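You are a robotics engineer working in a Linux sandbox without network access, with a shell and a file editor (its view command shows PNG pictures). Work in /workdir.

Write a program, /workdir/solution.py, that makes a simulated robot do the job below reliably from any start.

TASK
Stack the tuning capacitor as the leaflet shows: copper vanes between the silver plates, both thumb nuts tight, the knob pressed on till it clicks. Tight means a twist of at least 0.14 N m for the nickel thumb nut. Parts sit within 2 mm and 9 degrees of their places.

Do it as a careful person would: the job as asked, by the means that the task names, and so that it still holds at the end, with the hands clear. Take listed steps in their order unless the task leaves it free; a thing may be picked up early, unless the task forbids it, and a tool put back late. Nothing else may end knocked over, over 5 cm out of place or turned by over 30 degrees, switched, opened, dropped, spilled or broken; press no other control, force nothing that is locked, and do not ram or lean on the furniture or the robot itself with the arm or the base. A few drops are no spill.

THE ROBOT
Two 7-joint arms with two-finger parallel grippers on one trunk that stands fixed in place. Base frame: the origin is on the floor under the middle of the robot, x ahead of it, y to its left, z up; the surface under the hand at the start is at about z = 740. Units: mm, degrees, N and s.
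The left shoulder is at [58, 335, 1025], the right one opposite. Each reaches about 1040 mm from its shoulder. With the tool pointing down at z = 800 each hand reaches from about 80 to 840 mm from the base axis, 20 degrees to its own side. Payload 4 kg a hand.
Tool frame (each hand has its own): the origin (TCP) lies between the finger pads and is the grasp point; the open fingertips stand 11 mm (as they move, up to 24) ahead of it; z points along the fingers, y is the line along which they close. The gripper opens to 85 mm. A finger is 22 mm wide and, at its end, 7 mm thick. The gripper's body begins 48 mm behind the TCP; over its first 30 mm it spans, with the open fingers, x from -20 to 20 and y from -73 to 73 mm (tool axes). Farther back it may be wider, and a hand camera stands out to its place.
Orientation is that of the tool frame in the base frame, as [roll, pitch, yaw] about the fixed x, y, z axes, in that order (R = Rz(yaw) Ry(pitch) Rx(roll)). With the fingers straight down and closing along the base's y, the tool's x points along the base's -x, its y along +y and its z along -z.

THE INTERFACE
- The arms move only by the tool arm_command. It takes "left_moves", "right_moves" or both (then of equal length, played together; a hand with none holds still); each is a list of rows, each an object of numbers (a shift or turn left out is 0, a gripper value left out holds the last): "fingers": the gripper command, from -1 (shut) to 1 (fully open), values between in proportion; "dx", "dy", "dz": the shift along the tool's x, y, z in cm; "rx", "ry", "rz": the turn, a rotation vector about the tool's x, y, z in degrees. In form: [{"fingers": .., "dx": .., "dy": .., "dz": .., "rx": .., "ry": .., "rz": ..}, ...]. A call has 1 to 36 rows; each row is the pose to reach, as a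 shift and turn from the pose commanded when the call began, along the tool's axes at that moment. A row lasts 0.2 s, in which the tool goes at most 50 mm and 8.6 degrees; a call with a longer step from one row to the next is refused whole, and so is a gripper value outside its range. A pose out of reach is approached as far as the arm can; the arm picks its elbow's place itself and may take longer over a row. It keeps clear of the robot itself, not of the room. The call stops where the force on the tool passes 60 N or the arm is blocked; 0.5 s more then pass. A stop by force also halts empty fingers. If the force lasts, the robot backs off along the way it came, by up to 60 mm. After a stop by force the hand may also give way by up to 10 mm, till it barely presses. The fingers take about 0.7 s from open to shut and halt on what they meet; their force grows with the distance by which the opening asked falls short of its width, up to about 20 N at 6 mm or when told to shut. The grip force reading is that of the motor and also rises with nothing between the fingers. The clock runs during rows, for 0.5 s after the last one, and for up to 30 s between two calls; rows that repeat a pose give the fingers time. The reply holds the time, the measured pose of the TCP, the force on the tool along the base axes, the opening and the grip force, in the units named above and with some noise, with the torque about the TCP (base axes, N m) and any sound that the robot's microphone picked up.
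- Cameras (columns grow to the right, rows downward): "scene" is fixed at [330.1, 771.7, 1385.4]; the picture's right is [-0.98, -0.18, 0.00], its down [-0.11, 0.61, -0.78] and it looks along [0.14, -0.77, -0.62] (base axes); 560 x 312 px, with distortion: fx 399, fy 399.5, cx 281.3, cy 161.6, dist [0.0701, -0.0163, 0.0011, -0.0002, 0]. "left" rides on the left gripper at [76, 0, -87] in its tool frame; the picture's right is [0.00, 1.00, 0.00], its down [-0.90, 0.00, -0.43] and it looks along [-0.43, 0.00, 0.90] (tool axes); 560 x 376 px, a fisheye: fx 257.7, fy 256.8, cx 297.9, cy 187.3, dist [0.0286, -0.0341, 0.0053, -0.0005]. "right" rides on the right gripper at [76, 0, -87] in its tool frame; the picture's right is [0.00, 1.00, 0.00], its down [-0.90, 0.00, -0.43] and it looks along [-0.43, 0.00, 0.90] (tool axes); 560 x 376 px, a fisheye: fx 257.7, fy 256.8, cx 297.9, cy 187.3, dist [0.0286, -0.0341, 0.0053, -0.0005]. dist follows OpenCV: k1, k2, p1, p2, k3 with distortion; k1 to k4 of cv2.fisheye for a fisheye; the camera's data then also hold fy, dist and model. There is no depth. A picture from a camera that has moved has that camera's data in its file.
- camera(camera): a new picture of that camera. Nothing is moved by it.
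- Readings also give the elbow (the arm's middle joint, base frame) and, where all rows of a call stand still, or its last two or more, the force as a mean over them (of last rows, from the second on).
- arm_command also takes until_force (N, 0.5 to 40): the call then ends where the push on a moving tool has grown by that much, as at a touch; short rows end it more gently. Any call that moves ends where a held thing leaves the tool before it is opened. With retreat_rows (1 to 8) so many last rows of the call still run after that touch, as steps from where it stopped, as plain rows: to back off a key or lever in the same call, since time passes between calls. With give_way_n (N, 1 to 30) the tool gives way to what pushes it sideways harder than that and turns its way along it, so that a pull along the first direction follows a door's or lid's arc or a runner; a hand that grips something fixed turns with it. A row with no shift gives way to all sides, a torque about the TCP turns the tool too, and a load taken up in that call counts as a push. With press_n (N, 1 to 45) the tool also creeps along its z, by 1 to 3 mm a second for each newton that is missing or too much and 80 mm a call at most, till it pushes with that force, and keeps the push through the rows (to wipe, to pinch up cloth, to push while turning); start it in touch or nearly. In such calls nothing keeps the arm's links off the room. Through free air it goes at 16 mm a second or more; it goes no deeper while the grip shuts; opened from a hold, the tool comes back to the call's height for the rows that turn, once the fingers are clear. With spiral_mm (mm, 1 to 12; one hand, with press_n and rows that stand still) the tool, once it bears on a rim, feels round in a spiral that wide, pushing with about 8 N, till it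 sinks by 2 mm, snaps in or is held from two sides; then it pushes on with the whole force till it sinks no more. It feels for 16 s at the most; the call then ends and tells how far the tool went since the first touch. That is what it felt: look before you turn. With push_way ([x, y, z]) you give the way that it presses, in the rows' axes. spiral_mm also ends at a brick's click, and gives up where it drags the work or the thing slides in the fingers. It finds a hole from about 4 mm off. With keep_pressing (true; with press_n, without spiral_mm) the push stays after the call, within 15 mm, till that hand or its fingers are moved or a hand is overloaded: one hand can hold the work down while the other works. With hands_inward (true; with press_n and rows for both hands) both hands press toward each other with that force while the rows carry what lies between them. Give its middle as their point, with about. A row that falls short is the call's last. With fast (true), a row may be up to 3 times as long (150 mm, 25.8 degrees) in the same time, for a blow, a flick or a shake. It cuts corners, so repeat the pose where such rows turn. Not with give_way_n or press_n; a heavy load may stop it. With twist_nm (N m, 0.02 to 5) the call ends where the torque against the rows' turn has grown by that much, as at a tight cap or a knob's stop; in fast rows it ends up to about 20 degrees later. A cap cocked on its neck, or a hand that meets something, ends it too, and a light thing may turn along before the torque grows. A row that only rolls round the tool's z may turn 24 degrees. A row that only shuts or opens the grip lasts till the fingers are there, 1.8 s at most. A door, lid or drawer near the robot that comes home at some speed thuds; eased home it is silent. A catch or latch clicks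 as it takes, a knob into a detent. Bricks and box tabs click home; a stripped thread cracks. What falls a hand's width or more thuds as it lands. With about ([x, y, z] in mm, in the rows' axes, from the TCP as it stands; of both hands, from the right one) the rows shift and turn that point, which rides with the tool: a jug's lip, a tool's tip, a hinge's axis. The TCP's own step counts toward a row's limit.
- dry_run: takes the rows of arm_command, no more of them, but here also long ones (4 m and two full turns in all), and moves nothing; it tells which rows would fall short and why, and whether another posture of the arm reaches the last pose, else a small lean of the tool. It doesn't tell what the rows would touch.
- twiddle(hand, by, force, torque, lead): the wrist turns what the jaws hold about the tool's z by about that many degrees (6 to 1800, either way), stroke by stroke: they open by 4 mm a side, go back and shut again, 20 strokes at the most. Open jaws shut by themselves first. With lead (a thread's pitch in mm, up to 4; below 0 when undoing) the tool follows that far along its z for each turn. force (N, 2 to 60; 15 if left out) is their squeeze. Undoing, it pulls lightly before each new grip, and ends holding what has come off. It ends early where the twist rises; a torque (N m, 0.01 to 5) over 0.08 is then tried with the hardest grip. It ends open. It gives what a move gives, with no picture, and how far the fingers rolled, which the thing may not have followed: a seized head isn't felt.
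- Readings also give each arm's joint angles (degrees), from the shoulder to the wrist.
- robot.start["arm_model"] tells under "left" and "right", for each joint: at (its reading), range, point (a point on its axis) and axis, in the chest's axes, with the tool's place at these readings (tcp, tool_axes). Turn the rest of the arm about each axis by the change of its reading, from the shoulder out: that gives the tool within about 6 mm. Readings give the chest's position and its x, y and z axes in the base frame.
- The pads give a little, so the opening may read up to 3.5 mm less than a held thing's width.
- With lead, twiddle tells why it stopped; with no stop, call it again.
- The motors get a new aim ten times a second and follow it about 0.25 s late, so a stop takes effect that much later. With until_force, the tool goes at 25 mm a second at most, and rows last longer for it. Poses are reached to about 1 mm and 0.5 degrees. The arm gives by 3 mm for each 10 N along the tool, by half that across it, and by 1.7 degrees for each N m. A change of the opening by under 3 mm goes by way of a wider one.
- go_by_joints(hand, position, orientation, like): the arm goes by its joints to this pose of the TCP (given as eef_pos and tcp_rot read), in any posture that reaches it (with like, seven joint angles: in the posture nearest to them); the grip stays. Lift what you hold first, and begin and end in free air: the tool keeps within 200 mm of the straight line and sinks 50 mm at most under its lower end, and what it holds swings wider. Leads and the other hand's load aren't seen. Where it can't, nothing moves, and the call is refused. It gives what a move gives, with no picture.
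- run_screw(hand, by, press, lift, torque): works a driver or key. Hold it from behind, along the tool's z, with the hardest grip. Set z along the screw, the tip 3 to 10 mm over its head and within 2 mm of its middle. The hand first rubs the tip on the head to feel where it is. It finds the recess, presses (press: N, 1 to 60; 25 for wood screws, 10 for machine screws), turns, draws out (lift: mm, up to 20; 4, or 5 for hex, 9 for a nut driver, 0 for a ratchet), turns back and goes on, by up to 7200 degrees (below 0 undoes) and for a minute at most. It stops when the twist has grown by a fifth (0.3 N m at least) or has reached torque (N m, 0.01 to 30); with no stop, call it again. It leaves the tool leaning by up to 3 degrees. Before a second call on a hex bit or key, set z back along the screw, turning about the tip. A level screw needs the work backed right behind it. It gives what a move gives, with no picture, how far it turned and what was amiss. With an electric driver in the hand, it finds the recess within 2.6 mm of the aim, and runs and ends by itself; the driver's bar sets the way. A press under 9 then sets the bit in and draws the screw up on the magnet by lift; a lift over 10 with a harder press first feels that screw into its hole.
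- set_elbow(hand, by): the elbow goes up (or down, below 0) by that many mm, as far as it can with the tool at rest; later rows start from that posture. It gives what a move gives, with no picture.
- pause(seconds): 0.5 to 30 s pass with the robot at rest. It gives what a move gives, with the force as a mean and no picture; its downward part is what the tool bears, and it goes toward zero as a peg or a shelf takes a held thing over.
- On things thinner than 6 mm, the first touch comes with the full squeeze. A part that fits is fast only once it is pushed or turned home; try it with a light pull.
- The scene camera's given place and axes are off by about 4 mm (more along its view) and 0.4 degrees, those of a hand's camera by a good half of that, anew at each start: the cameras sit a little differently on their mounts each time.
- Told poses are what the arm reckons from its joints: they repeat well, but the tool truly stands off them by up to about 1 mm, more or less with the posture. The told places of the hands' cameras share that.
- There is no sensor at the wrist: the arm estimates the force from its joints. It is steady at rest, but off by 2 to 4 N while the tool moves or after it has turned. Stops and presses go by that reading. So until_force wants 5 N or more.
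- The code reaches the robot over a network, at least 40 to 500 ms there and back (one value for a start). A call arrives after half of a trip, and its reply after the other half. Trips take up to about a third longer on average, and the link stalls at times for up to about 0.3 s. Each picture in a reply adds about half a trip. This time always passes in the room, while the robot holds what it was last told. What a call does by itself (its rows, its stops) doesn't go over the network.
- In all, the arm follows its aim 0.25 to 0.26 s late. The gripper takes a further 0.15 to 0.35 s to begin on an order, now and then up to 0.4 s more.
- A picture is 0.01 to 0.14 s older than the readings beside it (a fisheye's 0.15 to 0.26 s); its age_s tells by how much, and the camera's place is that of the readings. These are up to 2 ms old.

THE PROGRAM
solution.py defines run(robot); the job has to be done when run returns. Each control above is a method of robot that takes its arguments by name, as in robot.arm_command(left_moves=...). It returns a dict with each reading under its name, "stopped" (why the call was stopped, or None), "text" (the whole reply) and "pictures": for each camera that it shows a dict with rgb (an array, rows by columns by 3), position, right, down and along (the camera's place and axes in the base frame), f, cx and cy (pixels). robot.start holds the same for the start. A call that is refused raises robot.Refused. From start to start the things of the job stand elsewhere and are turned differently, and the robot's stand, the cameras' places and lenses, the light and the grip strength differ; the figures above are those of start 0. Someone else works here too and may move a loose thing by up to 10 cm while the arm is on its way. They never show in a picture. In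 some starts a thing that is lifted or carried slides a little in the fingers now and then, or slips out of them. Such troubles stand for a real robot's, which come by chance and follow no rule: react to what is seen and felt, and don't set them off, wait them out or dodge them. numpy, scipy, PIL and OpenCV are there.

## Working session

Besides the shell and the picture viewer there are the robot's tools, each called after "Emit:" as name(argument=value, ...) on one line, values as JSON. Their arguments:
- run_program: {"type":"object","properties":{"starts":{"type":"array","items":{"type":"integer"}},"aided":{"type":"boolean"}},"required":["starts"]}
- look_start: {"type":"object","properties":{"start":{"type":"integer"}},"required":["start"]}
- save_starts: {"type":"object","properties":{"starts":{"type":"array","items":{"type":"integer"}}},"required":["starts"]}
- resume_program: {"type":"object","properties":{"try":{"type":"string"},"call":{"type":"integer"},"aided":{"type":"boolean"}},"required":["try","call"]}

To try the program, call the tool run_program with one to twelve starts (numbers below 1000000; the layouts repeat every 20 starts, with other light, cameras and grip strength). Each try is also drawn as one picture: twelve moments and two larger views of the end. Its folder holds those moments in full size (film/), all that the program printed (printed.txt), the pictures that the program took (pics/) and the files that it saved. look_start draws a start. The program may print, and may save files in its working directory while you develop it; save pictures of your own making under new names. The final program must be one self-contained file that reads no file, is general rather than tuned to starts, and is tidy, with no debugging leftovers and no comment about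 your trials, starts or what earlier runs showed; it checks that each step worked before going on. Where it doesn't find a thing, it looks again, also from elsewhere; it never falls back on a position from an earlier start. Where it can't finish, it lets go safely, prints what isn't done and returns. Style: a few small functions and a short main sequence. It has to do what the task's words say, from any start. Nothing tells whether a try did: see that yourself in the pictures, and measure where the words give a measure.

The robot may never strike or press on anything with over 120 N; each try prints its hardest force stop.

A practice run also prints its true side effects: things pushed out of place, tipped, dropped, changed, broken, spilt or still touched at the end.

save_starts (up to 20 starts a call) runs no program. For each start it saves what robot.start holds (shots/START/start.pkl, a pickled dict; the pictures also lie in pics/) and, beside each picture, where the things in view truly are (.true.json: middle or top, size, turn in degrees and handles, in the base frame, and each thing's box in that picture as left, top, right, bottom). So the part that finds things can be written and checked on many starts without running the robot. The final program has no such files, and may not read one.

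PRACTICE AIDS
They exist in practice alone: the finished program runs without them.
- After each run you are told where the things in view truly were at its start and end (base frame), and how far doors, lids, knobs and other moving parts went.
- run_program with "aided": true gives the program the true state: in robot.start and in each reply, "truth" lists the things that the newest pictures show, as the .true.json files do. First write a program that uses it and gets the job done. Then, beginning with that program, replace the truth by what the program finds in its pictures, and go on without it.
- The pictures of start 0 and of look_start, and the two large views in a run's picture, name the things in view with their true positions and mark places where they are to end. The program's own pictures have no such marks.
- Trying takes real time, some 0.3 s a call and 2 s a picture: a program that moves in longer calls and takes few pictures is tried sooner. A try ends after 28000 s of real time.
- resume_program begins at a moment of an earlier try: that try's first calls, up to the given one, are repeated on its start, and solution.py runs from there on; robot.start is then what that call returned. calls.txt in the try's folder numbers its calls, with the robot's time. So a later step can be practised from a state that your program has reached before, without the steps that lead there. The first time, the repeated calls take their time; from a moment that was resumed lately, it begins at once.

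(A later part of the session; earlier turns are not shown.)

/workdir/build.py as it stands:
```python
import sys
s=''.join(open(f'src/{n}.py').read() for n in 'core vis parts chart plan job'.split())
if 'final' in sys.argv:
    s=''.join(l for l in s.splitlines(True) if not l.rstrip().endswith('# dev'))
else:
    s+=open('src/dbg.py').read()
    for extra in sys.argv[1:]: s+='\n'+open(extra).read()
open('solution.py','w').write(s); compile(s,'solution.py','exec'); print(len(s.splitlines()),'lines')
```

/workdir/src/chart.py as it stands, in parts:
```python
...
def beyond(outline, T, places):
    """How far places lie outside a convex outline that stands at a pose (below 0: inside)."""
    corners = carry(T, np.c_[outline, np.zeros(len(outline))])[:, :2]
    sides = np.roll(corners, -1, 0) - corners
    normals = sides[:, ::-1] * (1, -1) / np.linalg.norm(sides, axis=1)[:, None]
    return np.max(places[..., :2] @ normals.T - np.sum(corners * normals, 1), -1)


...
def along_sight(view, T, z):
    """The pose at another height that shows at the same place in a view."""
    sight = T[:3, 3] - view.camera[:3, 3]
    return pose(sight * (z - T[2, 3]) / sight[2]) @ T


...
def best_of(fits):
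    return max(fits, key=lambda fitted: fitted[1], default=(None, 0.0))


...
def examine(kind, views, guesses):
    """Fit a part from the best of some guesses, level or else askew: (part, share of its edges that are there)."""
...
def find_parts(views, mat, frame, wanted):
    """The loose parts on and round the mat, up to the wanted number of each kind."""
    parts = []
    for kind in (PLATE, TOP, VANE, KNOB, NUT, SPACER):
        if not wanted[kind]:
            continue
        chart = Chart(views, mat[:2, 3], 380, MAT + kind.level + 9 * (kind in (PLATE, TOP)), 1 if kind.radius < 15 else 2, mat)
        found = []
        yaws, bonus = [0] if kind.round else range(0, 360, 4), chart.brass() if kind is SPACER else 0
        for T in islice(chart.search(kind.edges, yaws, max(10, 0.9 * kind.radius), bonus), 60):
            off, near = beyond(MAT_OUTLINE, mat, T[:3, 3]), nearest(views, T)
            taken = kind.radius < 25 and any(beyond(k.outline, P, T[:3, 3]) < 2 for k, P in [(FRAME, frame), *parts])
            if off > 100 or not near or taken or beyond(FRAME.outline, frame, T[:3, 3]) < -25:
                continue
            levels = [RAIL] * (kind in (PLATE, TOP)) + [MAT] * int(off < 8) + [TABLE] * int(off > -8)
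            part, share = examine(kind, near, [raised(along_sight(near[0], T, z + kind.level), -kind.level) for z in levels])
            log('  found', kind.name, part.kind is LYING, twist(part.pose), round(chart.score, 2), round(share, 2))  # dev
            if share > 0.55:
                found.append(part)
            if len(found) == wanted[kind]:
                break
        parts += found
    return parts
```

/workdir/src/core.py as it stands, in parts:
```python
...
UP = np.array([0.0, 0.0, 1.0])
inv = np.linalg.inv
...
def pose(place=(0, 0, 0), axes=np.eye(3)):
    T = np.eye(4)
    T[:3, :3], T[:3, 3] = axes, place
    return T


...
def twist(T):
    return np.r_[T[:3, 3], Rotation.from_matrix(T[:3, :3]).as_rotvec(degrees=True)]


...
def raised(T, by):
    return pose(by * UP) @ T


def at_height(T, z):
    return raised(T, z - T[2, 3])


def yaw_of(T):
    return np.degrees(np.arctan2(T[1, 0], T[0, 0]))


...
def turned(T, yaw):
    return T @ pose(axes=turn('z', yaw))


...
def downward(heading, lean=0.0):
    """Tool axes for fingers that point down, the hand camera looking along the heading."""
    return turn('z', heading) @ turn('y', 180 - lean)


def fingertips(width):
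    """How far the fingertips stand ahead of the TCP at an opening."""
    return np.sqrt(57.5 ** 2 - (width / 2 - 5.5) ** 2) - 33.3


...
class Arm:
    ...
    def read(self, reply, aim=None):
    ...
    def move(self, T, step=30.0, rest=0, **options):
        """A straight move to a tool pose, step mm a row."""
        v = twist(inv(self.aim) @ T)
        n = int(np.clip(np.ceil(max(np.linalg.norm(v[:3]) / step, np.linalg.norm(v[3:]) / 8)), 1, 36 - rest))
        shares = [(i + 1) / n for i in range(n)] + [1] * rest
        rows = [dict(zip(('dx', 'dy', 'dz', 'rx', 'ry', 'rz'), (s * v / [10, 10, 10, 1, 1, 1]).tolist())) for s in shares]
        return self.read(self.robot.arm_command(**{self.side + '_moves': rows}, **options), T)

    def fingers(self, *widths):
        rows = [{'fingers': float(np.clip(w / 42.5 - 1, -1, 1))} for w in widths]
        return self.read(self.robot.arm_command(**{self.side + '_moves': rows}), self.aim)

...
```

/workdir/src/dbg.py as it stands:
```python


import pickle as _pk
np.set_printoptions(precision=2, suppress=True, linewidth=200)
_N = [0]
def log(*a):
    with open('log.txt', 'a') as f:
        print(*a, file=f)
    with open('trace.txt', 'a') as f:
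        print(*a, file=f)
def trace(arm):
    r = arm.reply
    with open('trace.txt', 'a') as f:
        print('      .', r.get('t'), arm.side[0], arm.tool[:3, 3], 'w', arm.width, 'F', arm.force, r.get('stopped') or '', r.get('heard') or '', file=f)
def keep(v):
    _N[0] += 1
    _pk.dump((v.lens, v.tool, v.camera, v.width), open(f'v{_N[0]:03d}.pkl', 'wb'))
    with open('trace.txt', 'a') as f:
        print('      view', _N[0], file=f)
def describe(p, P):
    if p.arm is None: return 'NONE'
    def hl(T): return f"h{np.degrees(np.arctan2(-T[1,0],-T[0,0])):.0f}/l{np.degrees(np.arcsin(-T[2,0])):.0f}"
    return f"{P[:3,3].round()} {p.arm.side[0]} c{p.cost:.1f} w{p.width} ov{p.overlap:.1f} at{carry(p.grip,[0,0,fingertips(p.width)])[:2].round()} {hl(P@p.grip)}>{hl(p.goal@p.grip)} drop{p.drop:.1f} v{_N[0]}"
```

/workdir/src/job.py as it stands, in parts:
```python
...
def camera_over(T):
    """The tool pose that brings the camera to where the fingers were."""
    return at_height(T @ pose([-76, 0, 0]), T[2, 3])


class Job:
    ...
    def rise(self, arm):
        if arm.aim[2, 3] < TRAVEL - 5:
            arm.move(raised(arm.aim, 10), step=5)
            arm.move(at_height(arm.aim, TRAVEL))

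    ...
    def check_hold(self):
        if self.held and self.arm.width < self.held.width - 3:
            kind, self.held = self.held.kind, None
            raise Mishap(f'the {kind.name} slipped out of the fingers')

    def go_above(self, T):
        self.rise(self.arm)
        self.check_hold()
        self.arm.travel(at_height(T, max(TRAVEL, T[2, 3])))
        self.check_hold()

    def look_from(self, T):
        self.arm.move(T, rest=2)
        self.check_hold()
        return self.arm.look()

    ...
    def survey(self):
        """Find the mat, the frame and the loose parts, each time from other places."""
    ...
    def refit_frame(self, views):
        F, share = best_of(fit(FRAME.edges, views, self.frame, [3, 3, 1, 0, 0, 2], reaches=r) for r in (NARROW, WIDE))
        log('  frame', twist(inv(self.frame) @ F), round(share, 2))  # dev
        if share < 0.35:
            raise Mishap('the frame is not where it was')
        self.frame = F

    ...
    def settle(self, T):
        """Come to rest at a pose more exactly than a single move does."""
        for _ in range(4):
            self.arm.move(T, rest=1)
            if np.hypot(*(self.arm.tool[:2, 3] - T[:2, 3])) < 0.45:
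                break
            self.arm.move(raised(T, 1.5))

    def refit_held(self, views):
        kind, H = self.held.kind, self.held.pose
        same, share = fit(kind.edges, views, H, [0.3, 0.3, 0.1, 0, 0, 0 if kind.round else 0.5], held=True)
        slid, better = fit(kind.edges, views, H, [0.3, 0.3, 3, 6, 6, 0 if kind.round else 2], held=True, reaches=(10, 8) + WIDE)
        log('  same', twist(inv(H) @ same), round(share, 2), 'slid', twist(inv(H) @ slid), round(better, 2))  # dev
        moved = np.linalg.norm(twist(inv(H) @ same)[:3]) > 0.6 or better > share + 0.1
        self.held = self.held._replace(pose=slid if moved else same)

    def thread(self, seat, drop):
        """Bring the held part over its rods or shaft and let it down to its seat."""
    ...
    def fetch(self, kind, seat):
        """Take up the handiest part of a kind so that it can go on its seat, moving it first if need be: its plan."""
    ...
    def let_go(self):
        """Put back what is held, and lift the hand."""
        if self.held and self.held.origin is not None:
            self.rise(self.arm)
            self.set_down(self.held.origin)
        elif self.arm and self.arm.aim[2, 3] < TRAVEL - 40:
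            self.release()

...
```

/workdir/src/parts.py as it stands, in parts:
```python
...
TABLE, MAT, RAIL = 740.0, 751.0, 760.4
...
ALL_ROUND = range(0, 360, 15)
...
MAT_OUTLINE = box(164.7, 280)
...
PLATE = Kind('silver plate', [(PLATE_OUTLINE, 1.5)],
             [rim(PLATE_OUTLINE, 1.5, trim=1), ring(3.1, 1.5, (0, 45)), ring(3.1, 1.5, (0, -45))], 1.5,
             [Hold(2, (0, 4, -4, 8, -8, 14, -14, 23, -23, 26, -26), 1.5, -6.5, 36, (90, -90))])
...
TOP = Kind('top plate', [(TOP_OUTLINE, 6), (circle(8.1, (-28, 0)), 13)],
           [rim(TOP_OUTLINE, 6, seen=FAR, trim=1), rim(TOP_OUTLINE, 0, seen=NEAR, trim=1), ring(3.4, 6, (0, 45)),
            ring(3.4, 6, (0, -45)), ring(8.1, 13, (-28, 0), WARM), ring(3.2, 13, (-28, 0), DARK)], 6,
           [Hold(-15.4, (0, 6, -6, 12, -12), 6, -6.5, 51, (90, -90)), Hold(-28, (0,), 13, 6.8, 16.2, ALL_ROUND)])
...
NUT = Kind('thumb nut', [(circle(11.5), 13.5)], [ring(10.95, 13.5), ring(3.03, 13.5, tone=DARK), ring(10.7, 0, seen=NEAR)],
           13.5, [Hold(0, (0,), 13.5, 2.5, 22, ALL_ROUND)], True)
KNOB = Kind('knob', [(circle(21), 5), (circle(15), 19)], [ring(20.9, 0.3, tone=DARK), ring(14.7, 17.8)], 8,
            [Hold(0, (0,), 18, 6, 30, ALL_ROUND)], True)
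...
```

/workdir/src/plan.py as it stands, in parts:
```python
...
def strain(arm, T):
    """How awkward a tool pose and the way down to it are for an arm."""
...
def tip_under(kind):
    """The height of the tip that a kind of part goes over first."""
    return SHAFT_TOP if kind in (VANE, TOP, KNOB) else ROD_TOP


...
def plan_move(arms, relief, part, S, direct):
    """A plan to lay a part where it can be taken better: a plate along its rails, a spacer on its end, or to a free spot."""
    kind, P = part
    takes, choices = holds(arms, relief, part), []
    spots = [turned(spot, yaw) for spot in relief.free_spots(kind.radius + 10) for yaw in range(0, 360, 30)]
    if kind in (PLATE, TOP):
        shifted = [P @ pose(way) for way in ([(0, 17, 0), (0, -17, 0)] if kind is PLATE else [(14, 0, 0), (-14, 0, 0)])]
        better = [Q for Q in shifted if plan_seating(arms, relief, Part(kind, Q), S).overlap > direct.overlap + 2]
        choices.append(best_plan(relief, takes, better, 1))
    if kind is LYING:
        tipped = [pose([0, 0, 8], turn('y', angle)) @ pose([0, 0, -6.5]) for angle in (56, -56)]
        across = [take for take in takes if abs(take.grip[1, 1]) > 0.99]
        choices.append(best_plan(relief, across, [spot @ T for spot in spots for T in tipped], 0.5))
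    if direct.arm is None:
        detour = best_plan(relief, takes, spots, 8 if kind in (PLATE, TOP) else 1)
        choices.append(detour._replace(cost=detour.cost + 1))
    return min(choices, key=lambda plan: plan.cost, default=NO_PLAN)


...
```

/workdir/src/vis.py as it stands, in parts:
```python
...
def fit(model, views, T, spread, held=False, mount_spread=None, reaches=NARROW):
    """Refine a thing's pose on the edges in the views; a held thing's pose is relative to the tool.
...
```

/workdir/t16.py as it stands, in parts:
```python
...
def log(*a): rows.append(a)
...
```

```bash
cd /workdir && python - <<'E'
p='src/chart.py'; s=open(p).read()
s=s.replace('''            levels = [RAIL] * (kind in (PLATE, TOP)) + [MAT] * int(off < 8) + [TABLE] * int(off > -8)
            part, share = examine(kind, near, [raised(along_sight(near[0], T, z + kind.level), -kind.level) for z in levels])
''','''            on_rails, on_mat, on_table = (raised(along_sight(near[0], T, z + kind.level), -kind.level) for z in (RAIL, MAT, TABLE))
            off = beyond(MAT_OUTLINE, mat, (on_mat[:3, 3] + on_table[:3, 3]) / 2)
            part, share = examine(kind, near, [on_table] if off > 2.5 else [on_mat, on_rails][:1 + (kind in (PLATE, TOP))])
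''')
open(p,'w').write(s)
E
python t16.py | cut -c1-170 | sed 's/np.float64//g' | grep -v "0.5\] True"; python t18.py odd 2 9 10 15 16 18 13
```

```text
2 8 frame 0.81 [4, 3, 1, 1, 2, 6, 2] rej 0 min 0.78 minscore 0.97 [0.29, 0.27]
3 8 frame 0.84 [4, 3, 1, 1, 2, 8, 0] rej 0 min 0.78 minscore 1.12 []
6 8 frame 0.76 [4, 3, 1, 1, 2, 7, 1] rej 0 min 0.77 minscore 1.22 [0.32]
9 8 frame 0.83 [4, 3, 1, 1, 2, 6, 2] rej 0 min 0.77 minscore 0.99 [0.21, 0.29]
10 8 frame 0.86 [4, 3, 1, 1, 2, 7, 1] rej 0 min 0.78 minscore 0.98 [0.22]
13 8 frame 0.73 [4, 3, 1, 1, 2, 8, 0] rej 0 min 0.74 minscore 1.18 []
14 8 frame 0.81 [4, 3, 1, 1, 2, 7, 1] rej 0 min 0.78 minscore 1.2 [0.38]
15 7 frame 0.84 [4, 3, 1, 1, 2, 7, 1] rej 0 min 0.8 minscore 1.01 [0.25]
16 8 frame 0.84 [4, 3, 1, 1, 2, 6, 2] rej 0 min 0.74 minscore 0.98 [0.21, 0.18]
18 8 frame 0.74 [4, 3, 1, 1, 2, 7, 1] rej 0 min 0.76 minscore 0.99 [0.27]
start 2
  spacer [258. 274.] MOVE l c4.1 w13 ov4.5 at[-8.  0.] h-160/l20>h150/l20 drop0.0 | [353. 190.] MOVE l c1.6 w11 ov10.0 at[0. 0.] h-120/l0>h150/l0 drop0.0 | [353. 190.] MOVE l c1.6 w11 ov10.0 at[0. 0.] h150/l0>h150/l0 drop0.0 |  l c1.6 w11 ov10.0 at[0. 0.] h150/l0>h150/l0 drop0.0
  spacer [234. 320.] MOVE l c2.9 w11 ov6.2 at[0. 0.] h150/l20>h150/l20 drop0.0 | [338.  91.] MOVE l c1.6 w11 ov10.0 at[0. 0.] h150/l0>h150/l0 drop0.0 | [353. 190.] MOVE l c1.6 w11 ov10.0 at[0. 0.] h150/l0>h150/l0 drop0.0 |  l c1.6 w11 ov10.0 at[0. 0.] h150/l0>h150/l0 drop0.0
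  t 6
start 9
  spacer [360.  28.] MOVE l c3.2 w13 ov5.5 at[5. 0.] h170/l0>h150/l0 drop0.0 | [441. 100.] MOVE l c1.6 w11 ov10.0 at[0. 0.] h60/l0>h150/l0 drop0.0 | [441. 100.] MOVE l c1.6 w11 ov10.0 at[0. 0.] h150/l0>h150/l0 drop0.0 |  l c1.6 w11 ov10.0 at[0. 0.] h150/l0>h150/l0 drop0.0
  spacer [746. 341.] MOVE l c3.6 w14 ov3.0 at[-5.  1.] h-13/l0>h165/l0 drop0.0 | [458. 231.] MOVE l c1.6 w11 ov10.0 at[0. 0.] h90/l0>h150/l0 drop0.0 | [441. 100.] MOVE l c1.6 w11 ov10.0 at[0. 0.] h150/l0>h150/l0 drop0.0 |  l c1.6 w11 ov10.0 at[0. 0.] h150/l0>h150/l0 drop0.0
  t 6
start 10
  spacer [ 730. -108.] MOVE r c2.7 w11 ov10.0 at[-0.  5.] h-9/l0>h-150/l0 drop0.0 | [641. -89.] MOVE r c2.0 w11 ov10.0 at[0. 0.] h-150/l0>h-150/l0 drop0.0 | [641. -89.] MOVE r c2.0 w11 ov10.0 at[0. 0.] h-150/l0>h-150/l0 drop0.0 |  r c2.0 w11 ov10.0 at[0. 0.] h-150/l0>h-150/l0 drop0.0
  t 5
start 15
  spacer [479. 328.] MOVE l c4.0 w13 ov5.5 at[8. 0.] h109/l0>h120/l0 drop0.0 | [337.  -4.] MOVE l c1.6 w11 ov10.0 at[0. 0.] h-150/l0>h120/l0 drop0.0 | [337.  -4.] MOVE l c1.6 w11 ov10.0 at[0. 0.] h120/l0>h120/l0 drop0.0 |  l c1.6 w11 ov10.0 at[0. 0.] h120/l0>h120/l0 drop0.0
  t 5
start 16
  spacer [680. 163.] MOVE l c2.7 w11 ov7.2 at[0. 5.] h160/l-10>h150/l-10 drop0.0 | [537.  36.] MOVE l c1.6 w11 ov10.0 at[0. 0.] h150/l0>h150/l0 drop0.0 | [537.  36.] MOVE l c1.6 w11 ov10.0 at[0. 0.] h150/l0>h150/l0 drop0.0 |  l c1.6 w11 ov10.0 at[0. 0.] h150/l0>h150/l0 drop0.0
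  spacer [691.  80.] MOVE l c2.3 w13 ov5.5 at[-8.  0.] h10/l0>h-150/l-56 drop0.0 |  l c0.8 w13 ov9.0 at[0. 0.] h150/l0>h157/l0 drop0.0
  t 5
start 18
  spacer [463. 260.] MOVE l c4.2 w14 ov3.0 at[-7.  4.] h178/l0>h150/l0 drop0.0 | [605.   7.] MOVE l c1.6 w11 ov10.0 at[0. 0.] h90/l0>h150/l0 drop0.0 | [605.   7.] MOVE l c1.6 w11 ov10.0 at[0. 0.] h150/l0>h150/l0 drop0.0 |  l c1.6 w11 ov10.0 at[0. 0.] h150/l0>h150/l0 drop0.0
  t 4
start 13
  t 3
```

```bash
cd /workdir && sed -i 's/detour.cost + 1))/detour.cost + 2.5))/' src/plan.py && python t18.py odd 2 9 10 15 16 18 6 14 | sed 's/drop0.0//g; s/ l c0.[0-9] w13 ov9.0.*//'
cat > x2.py <<'E'
def mom(arm):
    return arm.reply[arm.side + '_moment']
def run(robot):
    job = Job(robot)
    job.survey()
    seat = pose([15, 45, 83.8]); start = raised(seat, 5.5)
    def spiral_test(kind, seat, offsets):
        plan = job.fetch(kind, seat); arm = job.arm; tip = tip_under(kind)
        seat = turned(seat, yaw_of(inv(job.frame @ seat) @ plan.goal) if kind.round else 0)
        tool = lambda z, d=(0, 0): pose([*d, 0]) @ job.frame @ at_height(seat, z) @ inv(job.held.pose)
        job.go_above(tool(tip + 15))
        for d in offsets:
            views = [job.look_from(T) for T in (camera_over(tool(tip + 22)), tool(tip + 22))]
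            job.refit_frame(views); job.refit_held(views)
            arm.move(tool(tip + 8, d)); job.settle(tool(tip + 2.5, d))
            arm.move(tool(tip - 8, d), step=0.8, until_force=6)
            log(kind.name, 'offset', d, 'got', (arm.tool - tool(tip))[:3, 3], bool(arm.stopped))
            if arm.stopped:
                arm.move(raised(arm.aim, 2), rest=1); t = arm.reply['t']
                r = arm.move(arm.aim, rest=2, press_n=6, spiral_mm=3, push_way=(arm.aim[:3, :3].T @ -UP).tolist())
                log('  spiral', (arm.tool - tool(tip))[:3, 3], round(r['t'] - t, 1), r['text'].split('\n')[-2:][-1][:200], r['stopped'], r.get('heard'), arm.force, arm.width)
                if kind is KNOB and r.get('heard'): break
            if arm.tool[2, 3] < tool(tip - 5)[2, 3]:
                arm.move(pose(((tool(tip + 22) - arm.aim)[2, 3]) * UP) @ arm.aim, step=3)
            job.check_hold()
        return plan, seat
    def safely(f):
        for i in range(3):
            try: return f()
            except Mishap as e:
                log('MISHAP', e); job.let_go(); job.survey()
    def test_plate():
        plan, s = spiral_test(PLATE, pose([15, 0, 31.8]), [(1.5, 0), (0, 2.2), (-2, -2)]); job.thread(s, plan.drop); job.stack.append(job.todo.pop(0))
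    def test_nut():
        plan, s = spiral_test(NUT, start, [(0.7, 0), (0, 1.2), (-1.8, 0), (1.5, -2)]); job.thread(s, plan.drop)
    safely(test_plate); safely(test_nut)
    arm = job.arm
    def approach(zs):
        S = job.frame @ seat
        T = min([pose(S[:3, 3] + (3 + fingertips(22)) * UP, downward(h)) for h in ALL_ROUND], key=lambda T: strain(arm, T))
        job.go_above(T); arm.fingers(32)
        views = [job.look_from(V) for V in (camera_over(raised(T, 35)), raised(T, 35))]
        job.refit_frame(views)
        P, share = best_of(fit(NUT.edges, views, raised(job.frame @ seat, z), [0.5, 0.5, 3, 0, 0, 0]) for z in zs)
        log('  nut', twist(inv(job.frame @ seat) @ P), round(share, 2))
        T = pose(P[:3, 3] - S[:3, 3]) @ T
        job.settle(raised(T, 14)); arm.move(T, step=3, until_force=8)
        return T
    def mz(sec=4):
        arm.read(robot.pause(seconds=sec), arm.aim); return mom(arm)[2]
    for i in range(4):
        T = approach((-3, 0, 3, 6))
        r = arm.read(robot.twiddle(hand=arm.side, by=900, force=10, lead=1.0, torque=0.14))
        log('  twiddle', r['text'].split('\n')[-3:][1:], arm.tool[2, 3] - T[2, 3], r['t'])
        st = arm.stopped
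        job.rise(arm)
        if st: break
    T = approach((-3, 0, 3, 6))
    arm.move(turned(T, -40), rest=2); T = arm.aim
    log('noise1', [mz(0.5) for _ in range(8)]); log('noise4', [mz(4) for _ in range(8)]); log('noise15', [mz(15) for _ in range(3)])
    for k in range(14):
        arm.fingers(0); w = arm.width; N = arm.reply[arm.side + '_finger_force']
        arm.move(turned(arm.aim, 7), step=1, rest=2)
        a = [mz(2) for _ in range(3)]; w2 = arm.width
        arm.fingers(30)
        b = [mz(2) for _ in range(3)]
        log('  turn', 7 * (k + 1), w, w2, N, a, b, round(np.mean(a) - np.mean(b), 3))
    job.rise(arm); approach((-3, 0, 3, 6)); job.rise(arm)
E
python build.py x2.py
```

```text
start 2
  spacer [258. 274.] MOVE l c5.6 w13 ov4.5 at[-8.  0.] h-160/l20>h150/l20  | [353. 190.] MOVE l c2.2 w13 ov5.5 at[ 8. -0.] h150/l0>h60/l-56  | 
  spacer [234. 320.] MOVE l c4.4 w11 ov6.2 at[0. 0.] h150/l20>h150/l20  | [338.  91.] MOVE l c2.3 w13 ov5.5 at[-8.  0.] h60/l0>h60/l-56  | 
  t 5
start 9
  spacer [360.  28.] MOVE l c4.7 w13 ov5.5 at[5. 0.] h170/l0>h150/l0  | [441. 100.] MOVE l c2.2 w13 ov5.5 at[-8.  0.] h150/l0>h-150/l-56  | 
  spacer [746. 341.] MOVE l c4.8 w13 ov5.5 at[ 8. -0.] h-178/l0>h-150/l-56  | 
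  t 5
start 10
  spacer [ 730. -108.] MOVE r c4.2 w11 ov10.0 at[-0.  5.] h-9/l0>h-150/l0  | [641. -89.] MOVE r c2.6 w13 ov5.5 at[ 8. -0.] h120/l0>h150/l-56  | 
  t 4
start 15
  spacer [479. 328.] MOVE l c4.7 w13 ov5.5 at[ 8. -0.] h-71/l0>h60/l-56  | 
  t 4
start 16
  spacer [680. 163.] MOVE l c4.2 w11 ov7.2 at[0. 5.] h160/l-10>h150/l-10  | [537.  36.] MOVE l c2.2 w13 ov5.5 at[-8.  0.] h60/l0>h-150/l-56  | 
  spacer [691.  80.] MOVE l c2.3 w13 ov5.5 at[-8.  0.] h10/l0>h-150/l-56  | 
  t 5
start 18
  spacer [463. 260.] MOVE l c5.7 w14 ov3.0 at[-7.  4.] h178/l0>h150/l0  | [605.   7.] MOVE l c2.2 w13 ov5.5 at[ 8. -0.] h180/l0>h90/l-56  | 
  t 4
start 6
  spacer [285.  69.] MOVE l c2.8 w13 ov5.5 at[-8.  0.] h144/l0>h60/l-56  | 
  t 4
start 14
  spacer [657. 237.] MOVE l c4.5 w13 ov5.5 at[-8.  0.] h179/l0>h-120/l-56  | 
  t 4
1111 lines
```

Emit:
run_program(starts=[0,40,23])

```text
start 0: the program ran to its end; ended at 1032 s after 411 calls; force stops 0; side effects: none; picture: runs/015_start0/film.png
truly, at the start (base frame, mm): capacitor frame middle [456.0, 85.0, 802.0], turned -90.0 degrees; fixed plate middle [325.0, 280.0, 761.0], turned -90.0 degrees; brass spacer middle [512.0, 202.0, 756.0], turned -178.0 degrees; brass spacer middle [287.0, 88.0, 756.0], turned 138.0 degrees; copper moving vane middle [326.0, -120.0, 757.0], turned -90.0 degrees; fixed plate middle [395.0, 280.0, 761.0], turned -90.0 degrees; brass spacer middle [259.0, 43.0, 745.0], turned 17.0 degrees; brass spacer middle [276.0, -106.0, 756.0], turned -81.0 degrees; copper moving vane middle [414.0, -120.0, 757.0], turned -90.0 degrees; fixed plate middle [465.0, 280.0, 761.0], turned -90.0 degrees; brass spacer middle [242.0, 296.0, 745.0], turned -60.0 degrees; brass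 spacer middle [342.0, 106.0, 756.0], turned 83.0 degrees; copper moving vane middle [502.0, -120.0, 757.0], turned -90.0 degrees; fixed plate middle [535.0, 280.0, 761.0], turned -90.0 degrees; brass spacer middle [276.0, 218.0, 756.0], turned 110.0 degrees; brass spacer middle [339.0, 199.0, 756.0], turned 153.0 degrees
truly, at the end (base frame, mm): capacitor frame middle [455.0, 86.0, 802.0], turned -89.0 degrees; fixed plate middle [325.0, 280.0, 761.0], turned -90.0 degrees; brass spacer middle [512.0, 202.0, 756.0], turned -178.0 degrees; brass spacer middle [287.0, 88.0, 756.0], turned 138.0 degrees; copper moving vane middle [326.0, -120.0, 757.0], turned -90.0 degrees; fixed plate middle [395.0, 280.0, 761.0], turned -90.0 degrees; brass spacer middle [259.0, 43.0, 745.0], turned 17.0 degrees; brass spacer middle [276.0, -106.0, 756.0], turned -81.0 degrees; copper moving vane middle [414.0, -120.0, 757.0], turned -90.0 degrees; fixed plate middle [472.0, 87.0, 784.0], turned -89.0 degrees; brass spacer middle [242.0, 296.0, 745.0], turned -60.0 degrees; brass spacer middle [342.0, 106.0, 756.0], turned 83.0 degrees; copper moving vane middle [502.0, -120.0, 757.0], turned -90.0 degrees; fixed plate middle [535.0, 280.0, 761.0], turned -90.0 degrees; brass spacer middle [276.0, 218.0, 756.0], turned 110.0 degrees; brass spacer middle [339.0, 199.0, 756.0], turned 153.0 degrees

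start 40: the program ran to its end; ended at 1261 s after 536 calls; force stops 0; side effects: none; picture: runs/015_start40/film.png
truly, at the start (base frame, mm): capacitor frame middle [456.0, 85.0, 802.0], turned -90.0 degrees; fixed plate middle [325.0, 280.0, 761.0], turned -90.0 degrees; brass spacer middle [512.0, 202.0, 756.0], turned -178.0 degrees; brass spacer middle [287.0, 88.0, 756.0], turned 138.0 degrees; copper moving vane middle [326.0, -120.0, 757.0], turned -90.0 degrees; fixed plate middle [395.0, 280.0, 761.0], turned -90.0 degrees; brass spacer middle [259.0, 43.0, 745.0], turned 17.0 degrees; brass spacer middle [276.0, -106.0, 756.0], turned -81.0 degrees; copper moving vane middle [414.0, -120.0, 757.0], turned -90.0 degrees; fixed plate middle [465.0, 280.0, 761.0], turned -90.0 degrees; brass spacer middle [242.0, 296.0, 745.0], turned -60.0 degrees; brass spacer middle [342.0, 106.0, 756.0], turned 83.0 degrees; copper moving vane middle [502.0, -120.0, 757.0], turned -90.0 degrees; fixed plate middle [535.0, 280.0, 761.0], turned -90.0 degrees; brass spacer middle [276.0, 218.0, 756.0], turned 110.0 degrees; brass spacer middle [339.0, 199.0, 756.0], turned 153.0 degrees
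truly, at the end (base frame, mm): capacitor frame middle [452.0, 94.0, 802.0], turned -90.0 degrees; fixed plate middle [325.0, 280.0, 761.0], turned -90.0 degrees; brass spacer middle [512.0, 202.0, 756.0], turned -178.0 degrees; brass spacer middle [287.0, 88.0, 756.0], turned 138.0 degrees; copper moving vane middle [326.0, -120.0, 757.0], turned -90.0 degrees; fixed plate middle [395.0, 280.0, 761.0], turned -90.0 degrees; brass spacer middle [259.0, 43.0, 745.0], turned 17.0 degrees; brass spacer middle [276.0, -106.0, 756.0], turned -81.0 degrees; copper moving vane middle [414.0, -120.0, 757.0], turned -90.0 degrees; fixed plate middle [469.0, 94.0, 784.0], turned -90.0 degrees; brass spacer middle [242.0, 296.0, 745.0], turned -60.0 degrees; brass spacer middle [342.0, 106.0, 756.0], turned 83.0 degrees; copper moving vane middle [502.0, -120.0, 757.0], turned -90.0 degrees; fixed plate middle [535.0, 280.0, 761.0], turned -90.0 degrees; brass spacer middle [276.0, 218.0, 756.0], turned 110.0 degrees; brass spacer middle [339.0, 199.0, 756.0], turned 153.0 degrees

start 23: the program ran to its end; ended at 902 s after 386 calls; force stops 0; side effects: none; picture: runs/015_start23/film.png
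truly, at the start (base frame, mm): capacitor frame middle [456.0, 85.0, 802.0], turned -90.0 degrees; fixed plate middle [325.0, 280.0, 761.0], turned -90.0 degrees; brass spacer middle [516.0, -14.0, 756.0], turned 147.0 degrees; brass spacer middle [542.0, 173.0, 756.0], turned -77.0 degrees; copper moving vane middle [318.0, -126.0, 757.0], turned 26.0 degrees; fixed plate middle [395.0, 280.0, 761.0], turned -90.0 degrees; brass spacer middle [258.0, 61.0, 745.0], turned -4.0 degrees; brass spacer middle [304.0, 7.0, 756.0], turned 80.0 degrees; copper moving vane middle [414.0, -120.0, 757.0], turned -90.0 degrees; fixed plate middle [465.0, 280.0, 761.0], turned -90.0 degrees; brass spacer middle [242.0, -50.0, 745.0], turned 48.0 degrees; brass spacer middle [365.0, 202.0, 756.0], turned -148.0 degrees; copper moving vane middle [502.0, -120.0, 757.0], turned -90.0 degrees; fixed plate middle [535.0, 280.0, 761.0], turned -90.0 degrees; brass spacer middle [549.0, -45.0, 756.0], turned 11.0 degrees; brass spacer middle [452.0, 190.0, 756.0], turned 27.0 degrees
truly, at the end (base frame, mm): capacitor frame middle [455.0, 87.0, 802.0], turned -89.0 degrees; fixed plate middle [325.0, 280.0, 761.0], turned -90.0 degrees; brass spacer middle [516.0, -14.0, 756.0], turned 147.0 degrees; brass spacer middle [542.0, 173.0, 756.0], turned -77.0 degrees; copper moving vane middle [318.0, -126.0, 757.0], turned 26.0 degrees; fixed plate middle [395.0, 280.0, 761.0], turned -90.0 degrees; brass spacer middle [258.0, 61.0, 745.0], turned -4.0 degrees; brass spacer middle [304.0, 7.0, 756.0], turned 80.0 degrees; copper moving vane middle [414.0, -120.0, 757.0], turned -90.0 degrees; fixed plate middle [472.0, 87.0, 784.0], turned -89.0 degrees; brass spacer middle [242.0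, -50.0, 745.0], turned 48.0 degrees; brass spacer middle [365.0, 202.0, 756.0], turned -148.0 degrees; copper moving vane middle [502.0, -120.0, 757.0], turned -90.0 degrees; fixed plate middle [535.0, 280.0, 761.0], turned -90.0 degrees; brass spacer middle [549.0, -45.0, 756.0], turned 11.0 degrees; brass spacer middle [452.0, 190.0, 756.0], turned 27.0 degrees
```

```bash
cd /workdir && for s in 0 40 23; do echo == $s; grep -e offset -e spiral -e MISHAP -e twiddle -e noise -e "  turn" -e "  nut" -e BLOCK -e down -e calib runs/015_start$s/log.txt | sed "s/  */ /g; s/chest axes.*\]\]//; s/silver //; s/thumb //; s/ 0\. -*0\. -*0\. *\]/]/" | cut -c1-250; done
```

```text
== 0
calibrate left [456.23 85.19 751. 0. 0. -0.13] 0.85 [ 0.33 -3.2 2.3 -0.13 0.19 -0.15]
plate offset (1.5, 0) got [1.67 0.08 0.59] True
 spiral [ 0.47 -1.02 -67.71] 8.9 stopped in row 3 (left hand): it sank and bears again, or is held from two sides; the commanded pose is now the measured one stopped in row 3 (left hand): it sank and bears again, or is held from two sides; the comman
plate offset (0, 2.2) got [0.5 2.41 0.06] True
 spiral [ 0.5 -0.29 -68.34] 9.9 stopped in row 3 (left hand): it sank and bears again, or is held from two sides; the commanded pose is now the measured one stopped in row 3 (left hand): it sank and bears again, or is held from two sides; the command
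plate offset (-2, -2) got [-1.43 -2.19 0.11] True
 spiral [ -0.53 0.01 -68.49] 10.5 stopped in row 3 (left hand): it sank and bears again, or is held from two sides; the commanded pose is now the measured one stopped in row 3 (left hand): it sank and bears again, or is held from two sides; the comma
 down 5.228495001864189 None False
nut offset (0.7, 0) got [ 0.5 0.02 -8.19] False
nut offset (0, 1.2) got [ 0.21 0.59 -7.49] False
nut offset (-1.8, 0) got [-0.79 -0.31 -7.41] False
nut offset (1.5, -2) got [ 1.82 -2.57 -1.59] True
 spiral [ 0.32 -0.27 -11.99] 3.7 stopped in row 3 (left hand): it sank and bears again, or is held from two sides; the commanded pose is now the measured one stopped in row 3 (left hand): it sank and bears again, or is held from two sides; the comman
 down 1.0563696046245923 None False
 nut [ 0.01 -0.21 5.84] 0.71
 twiddle ['fingers rolled: 900.0', 'strokes: 6'] -2.186576267978694 457.5
 nut [ 0. -0.12 3.04] 0.75
 twiddle ['fingers rolled: 900.0', 'strokes: 6'] -1.8076695339482285 537.7
 nut [ 0.11 -0.12 1.07] 0.73
 twiddle ['strokes: 4', 'stopped: the twist at the wrist rose to the torque asked for'] -0.3026452988319761 587.1
 nut [ 0.13 -0.12 0.12] 0.66
noise1 [0.07, 0.04, 0.01, -0.04, -0.05, -0.02, -0.03, -0.03]
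noise4 [-0.05, -0.07, -0.07, -0.05, -0.05, -0.01, 0.02, -0.01]
noise15 [-0.07, 0.05, 0.02]
 turn 7 21.6 21.6 19.6 [0.08, 0.07, 0.06] [0.03, -0.02, -0.01] 0.07
 turn 14 21.6 21.6 20.1 [0.17, 0.18, 0.16] [-0.03, -0.02, -0.03] 0.197
 turn 21 21.6 22.0 20.2 [0.11, 0.12, 0.15] [0.12, 0.1, 0.08] 0.027
 turn 28 22.0 22.0 19.8 [-0.01, -0.02, -0.03] [0.08, 0.02, -0.03] -0.043
 turn 35 22.0 21.6 19.8 [-0.02, -0.01, -0.02] [0.02, 0.01, 0.04] -0.04
 turn 42 21.6 21.6 19.7 [0.08, 0.07, 0.1] [0.03, 0.02, 0.03] 0.057
 turn 49 21.6 22.0 19.5 [0.02, 0.0, 0.0] [-0.09, -0.03, -0.06] 0.067
 turn 56 22.0 22.0 19.5 [0.05, 0.04, 0.05] [0.04, 0.05, 0.02] 0.01
 turn 63 22.0 21.6 20.0 [0.07, 0.08, 0.07] [0.04, 0.08, 0.07] 0.01
 turn 70 21.6 21.1 19.8 [-0.03, -0.04, -0.03] [-0.14, -0.15, -0.17] 0.12
 turn 77 21.1 21.6 19.1 [-0.06, -0.06, -0.07] [-0.13, -0.09, -0.1] 0.043
 turn 84 21.6 22.0 19.9 [0.02, 0.0, -0.03] [-0.06, -0.08, -0.08] 0.07
 turn 91 22.0 21.6 19.8 [0.02, 0.03, 0.04] [0.04, 0.04, 0.04] -0.01
 turn 98 21.6 21.1 19.8 [-0.01, -0.01, 0.0] [0.13, 0.09, 0.06] -0.1
 nut [ 0.05 -0.26 0.12] 0.69
== 40
calibrate left [455.6 85.19 751. 0. 0. 0.17] 0.82 [-0.69 -0.88 4.24 -0.21 0.26 -0.14]
plate offset (1.5, 0) got [ 1.44 -0.09 -0.31] True
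 spiral [ 0.14 -0.09 -67.91] 7.8 stopped in row 3 (left hand): it sank and bears again, or is held from two sides; the commanded pose is now the measured one stopped in row 3 (left hand): it sank and bears again, or is held from two sides; the comman
plate offset (0, 2.2) got [0.41 2.27 0.35] True
 spiral [ -0.49 -0.13 -67.25] 9.9 stopped in row 3 (left hand): it sank and bears again, or is held from two sides; the commanded pose is now the measured one stopped in row 3 (left hand): it sank and bears again, or is held from two sides; the comma
plate offset (-2, -2) got [-1.54 -2.55 0.2 ] True
 spiral [ 0.26 -0.25 -67.6 ] 11.3 stopped in row 3 (left hand): it sank and bears again, or is held from two sides; the commanded pose is now the measured one stopped in row 3 (left hand): it sank and bears again, or is held from two sides; the comma
 down 5.284879760466538 None False
nut offset (0.7, 0) got [ 0.64 -0. -2.48] True
 spiral [ -1.26 6.3 -11.98] 18.2  None None [-0.9 -0.6 5.6] 21.2
nut offset (0, 1.2) got [-0.44 1.8 -1.55] True
 spiral [ -0.04 6.4 -11.65] 5.7 stopped in row 3 (left hand): it sank and bears again, or is held from two sides; the commanded pose is now the measured one stopped in row 3 (left hand): it sank and bears again, or is held from two sides; the command
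nut offset (-1.8, 0) got [-1.4 0.03 -1.19] True
 spiral [-7.3 0.63 -4.39] 12.0 stopped in row 3 (left hand): it sank and bears again, or is held from two sides; the commanded pose is now the measured one stopped in row 3 (left hand): it sank and bears again, or is held from two sides; the commande
nut offset (1.5, -2) got [ 1.84 -2.9 -5.3 ] True
 spiral [ 7.84 -4.5 -67.8 ] 12.8 stopped in row 3 (left hand): it sank and bears again, or is held from two sides; the commanded pose is now the measured one stopped in row 3 (left hand): it sank and bears again, or is held from two sides; the comman
 BLOCKED at -1.4414296048358892
 BLOCKED at -1.7310251339956721
 BLOCKED at -1.2409525264447439
MISHAP the nut does not go on
nut offset (0.7, 0) got [ 0.39 -0.08 -7.93] False
nut offset (0, 1.2) got [-0.43 0.64 -7.79] False
nut offset (-1.8, 0) got [-0.8 -0.19 -6.9 ] False
nut offset (1.5, -2) got [ 0.81 -1.26 -1.72] True
 spiral [ -0.09 0.34 -11.12] 5.8 stopped in row 3 (left hand): it sank and bears again, or is held from two sides; the commanded pose is now the measured one stopped in row 3 (left hand): it sank and bears again, or is held from two sides; the comman
 down 0.018043075595073788 None False
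 nut [0.1 0.05 5.8] 0.73
 twiddle ['fingers rolled: 900.0', 'strokes: 6'] -2.0329985614469024 694.0
 nut [0.08 0.04 3.61] 0.66
 twiddle ['fingers rolled: 900.0', 'strokes: 6'] -1.2421127262298342 774.6
 nut [ 0.16 -0.09 1.19] 0.74
 twiddle ['strokes: 4', 'stopped: the twist at the wrist rose to the torque asked for'] -1.088766103976127 825.9
 nut [ 0.13 -0.01 -0.17] 0.71
noise1 [-0.04, -0.01, 0.02, 0.01, 0.01, -0.02, 0.02, 0.04]
noise4 [0.08, 0.04, 0.05, 0.01, 0.06, 0.02, 0.09, 0.02]
noise15 [-0.06, -0.02, 0.03]
 turn 7 21.2 21.2 33.2 [0.22, 0.25, 0.2] [0.19, 0.12, 0.13] 0.077
 turn 14 21.2 21.6 32.7 [0.15, 0.09, 0.07] [0.03, -0.04, -0.04] 0.12
 turn 21 21.6 22.1 33.0 [0.23, 0.27, 0.28] [-0.03, 0.05, 0.01] 0.25
 turn 28 22.1 22.1 33.0 [0.09, 0.08, 0.08] [0.0, 0.0, 0.02] 0.077
 turn 35 22.1 21.6 33.2 [-0.14, -0.19, -0.2] [0.02, 0.0, 0.1] -0.217
 turn 42 21.6 21.2 32.5 [0.1, 0.13, 0.15] [-0.06, -0.01, -0.03] 0.16
 turn 49 21.2 21.6 33.0 [0.19, 0.08, 0.08] [-0.03, 0.0, -0.06] 0.147
 turn 56 22.1 22.1 32.8 [0.24, 0.24, 0.23] [0.07, -0.01, -0.06] 0.237
 turn 63 22.1 21.6 33.3 [-0.07, -0.04, -0.06] [-0.02, -0.06, -0.09] -0.0
 turn 70 21.6 21.2 33.0 [0.03, -0.01, -0.05] [-0.06, 0.03, 0.13] -0.043
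 turn 77 21.2 21.6 32.2 [0.18, 0.25, 0.22] [-0.01, -0.03, 0.04] 0.217
 turn 84 21.6 22.1 32.6 [0.27, 0.26, 0.24] [-0.2, -0.15, -0.04] 0.387
 turn 91 22.1 22.1 32.9 [0.02, -0.02, 0.01] [-0.02, -0.09, -0.1] 0.073
 turn 98 22.1 21.2 33.3 [-0.01, 0.02, 0.05] [0.06, 0.05, 0.08] -0.043
 nut [ 0.12 -0.11 0.02] 0.75
== 23
calibrate left [457.02 85.23 751. 0. 0. 0.13] 0.83 [-0.86 -0.21 0.51 -0.07 0.3 -0.15]
plate offset (1.5, 0) got [ 2.11 -0.02 0.3 ] True
 spiral [ -0.89 0.28 -67.7 ] 9.4 stopped in row 3 (left hand): it sank and bears again, or is held from two sides; the commanded pose is now the measured one stopped in row 3 (left hand): it sank and bears again, or is held from two sides; the comman
plate offset (0, 2.2) got [0.41 1.68 0.47] True
 spiral [ -0.99 -0.32 -67.43] 9.7 stopped in row 3 (left hand): it sank and bears again, or is held from two sides; the commanded pose is now the measured one stopped in row 3 (left hand): it sank and bears again, or is held from two sides; the comma
plate offset (-2, -2) got [-1.7 -2.2 0.58] True
 spiral [ -0.9 -0.4 -67.52] 8.9 stopped in row 3 (left hand): it sank and bears again, or is held from two sides; the commanded pose is now the measured one stopped in row 3 (left hand): it sank and bears again, or is held from two sides; the command
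 down 5.789117746604916 None False
nut offset (0.7, 0) got [ 0.41 -0.11 -7.75] False
nut offset (0, 1.2) got [-0.41 0.66 -7.88] False
nut offset (-1.8, 0) got [-1.19 -0.17 -7.61] False
nut offset (1.5, -2) got [ 1.34 -2.05 -0.34] True
 spiral [ -0.46 0.25 -10.44] 6.0 stopped in row 3 (left hand): it sank and bears again, or is held from two sides; the commanded pose is now the measured one stopped in row 3 (left hand): it sank and bears again, or is held from two sides; the comman
 down 0.9076381324146041 None False
 nut [-0.04 -0.13 6.35] 0.73
 twiddle ['fingers rolled: 900.0', 'strokes: 6'] -1.9371774948369875 388.5
 nut [-0.08 -0.14 3.99] 0.76
 twiddle ['fingers rolled: 900.0', 'strokes: 6'] -2.4007906050392194 465.9
 nut [-0.1 0.06 1.44] 0.76
 twiddle ['strokes: 4', 'stopped: the twist at the wrist rose to the torque asked for'] -1.1393914379493708 512.7
 nut [-0.05 -0.18 1.13] 0.74
noise1 [-0.1, -0.09, -0.09, -0.08, -0.09, -0.07, -0.08, -0.07]
noise4 [-0.08, -0.07, -0.07, -0.11, -0.08, -0.1, -0.14, -0.14]
noise15 [-0.18, -0.05, -0.13]
 turn 7 21.1 21.1 43.1 [0.17, 0.16, 0.15] [-0.03, -0.04, -0.01] 0.187
 turn 14 21.1 21.4 43.0 [0.35, 0.23, 0.26] [0.06, 0.05, 0.05] 0.227
 turn 21 21.4 21.8 42.6 [0.21, 0.15, 0.13] [-0.19, -0.15, -0.12] 0.317
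 turn 28 21.8 21.8 42.6 [0.03, 0.01, -0.02] [-0.08, -0.06, 0.0] 0.053
 turn 35 21.8 21.4 42.6 [-0.02, -0.09, -0.15] [-0.03, -0.06, -0.04] -0.043
 turn 42 21.4 21.4 42.6 [0.22, 0.14, 0.14] [0.01, -0.01, 0.0] 0.167
 turn 49 21.4 21.8 42.9 [0.12, 0.07, 0.05] [-0.02, -0.06, -0.04] 0.12
 turn 56 21.8 21.8 43.1 [0.13, 0.12, 0.09] [-0.03, -0.05, -0.01] 0.143
 turn 63 21.8 21.4 42.3 [-0.21, -0.28, -0.28] [-0.1, -0.11, -0.11] -0.15
 turn 70 21.4 21.1 42.8 [0.11, 0.08, 0.06] [-0.18, -0.14, -0.12] 0.23
 turn 77 21.1 21.4 42.9 [0.24, 0.25, 0.23] [-0.01, 0.03, 0.03] 0.223
 turn 84 21.4 21.8 42.8 [0.08, 0.07, 0.09] [-0.01, -0.03, -0.04] 0.107
 turn 91 21.8 21.4 43.0 [-0.04, -0.04, -0.06] [-0.02, -0.03, 0.04] -0.043
 turn 98 21.4 21.1 43.0 [0.01, 0.03, -0.05] [-0.06, -0.06, -0.09] 0.067
 nut [-0.12 -0.14 0.33] 0.73
```

```bash
cd /workdir; grep -h -o -e " snap.*" -e crack -e thud -e pop runs/015_start*/trace.txt | sort | uniq -c; grep -n -e view -e same -e "nut offset" -e held -e "  frame" runs/015_start40/trace.txt | sed 's/  */ /g' | awk '/held/{n++} n>=3' | head -24 | cut -c1-130 | tr '\n' '|'
```

```text
113: . 170.4 l [472.8 59.1 799.8] w 35.9 F [-0.8 0.5 0.9] stopped in row 3 (left hand): it sank and bears again, or is held from t|114: spiral [ 0.14 -0.09 -67.91] 7.8 stopped in row 3 (left hand): it sank and bears again, or is held from two sides; the command|117: view 21|119: view 22|120: frame [-0.05 -0.23 -0.37 0. 0. 0.08] 0.78|121: same [ 0. -0.04 -0.01 0. 0. -0.08] 0.84 slid [ 0.37 -0.01 2.38 4.47 -1.88 -0.97] 0.68|127: . 197.5 l [472.2 58.9 800.1] w 35.9 F [-1.2 -0.1 -0.3] stopped in row 3 (left hand): it sank and bears again, or is held from|128: spiral [ -0.49 -0.13 -67.25] 9.9 stopped in row 3 (left hand): it sank and bears again, or is held from two sides; the comman|131: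 view 23|133: view 24|134: frame [ 0.04 0.13 0.27 0. 0. -0.03] 0.85|135: same [ 0.01 0.01 0.02 -0. 0. -0.1 ] 0.91 slid [ 0.34 0.03 2.51 2.8 -2.86 -0.63] 0.69|141: . 225.8 l [473. 58.9 800. ] w 35.9 F [-0.2 -0.8 0.6] stopped in row 3 (left hand): it sank and bears again, or is held from t|142: spiral [ 0.26 -0.25 -67.6 ] 11.3 stopped in row 3 (left hand): it sank and bears again, or is held from two sides; the comman|148: view 25|150: view 26|151: frame [-0.08 0.07 0.14 0. 0. 0.01] 0.84|152: same [-0.13 0.12 0.02 0. 0. -0.08] 0.89 slid [ 0.35 0. 3.24 4.68 -2.96 -0.95] 0.7|164: view 27|170: view 28|175: view 29|176: held [-0.06 0.31 0. -0. 0. -0. ] 0.77 width 21.2|181: view 30|183: view 31|
```

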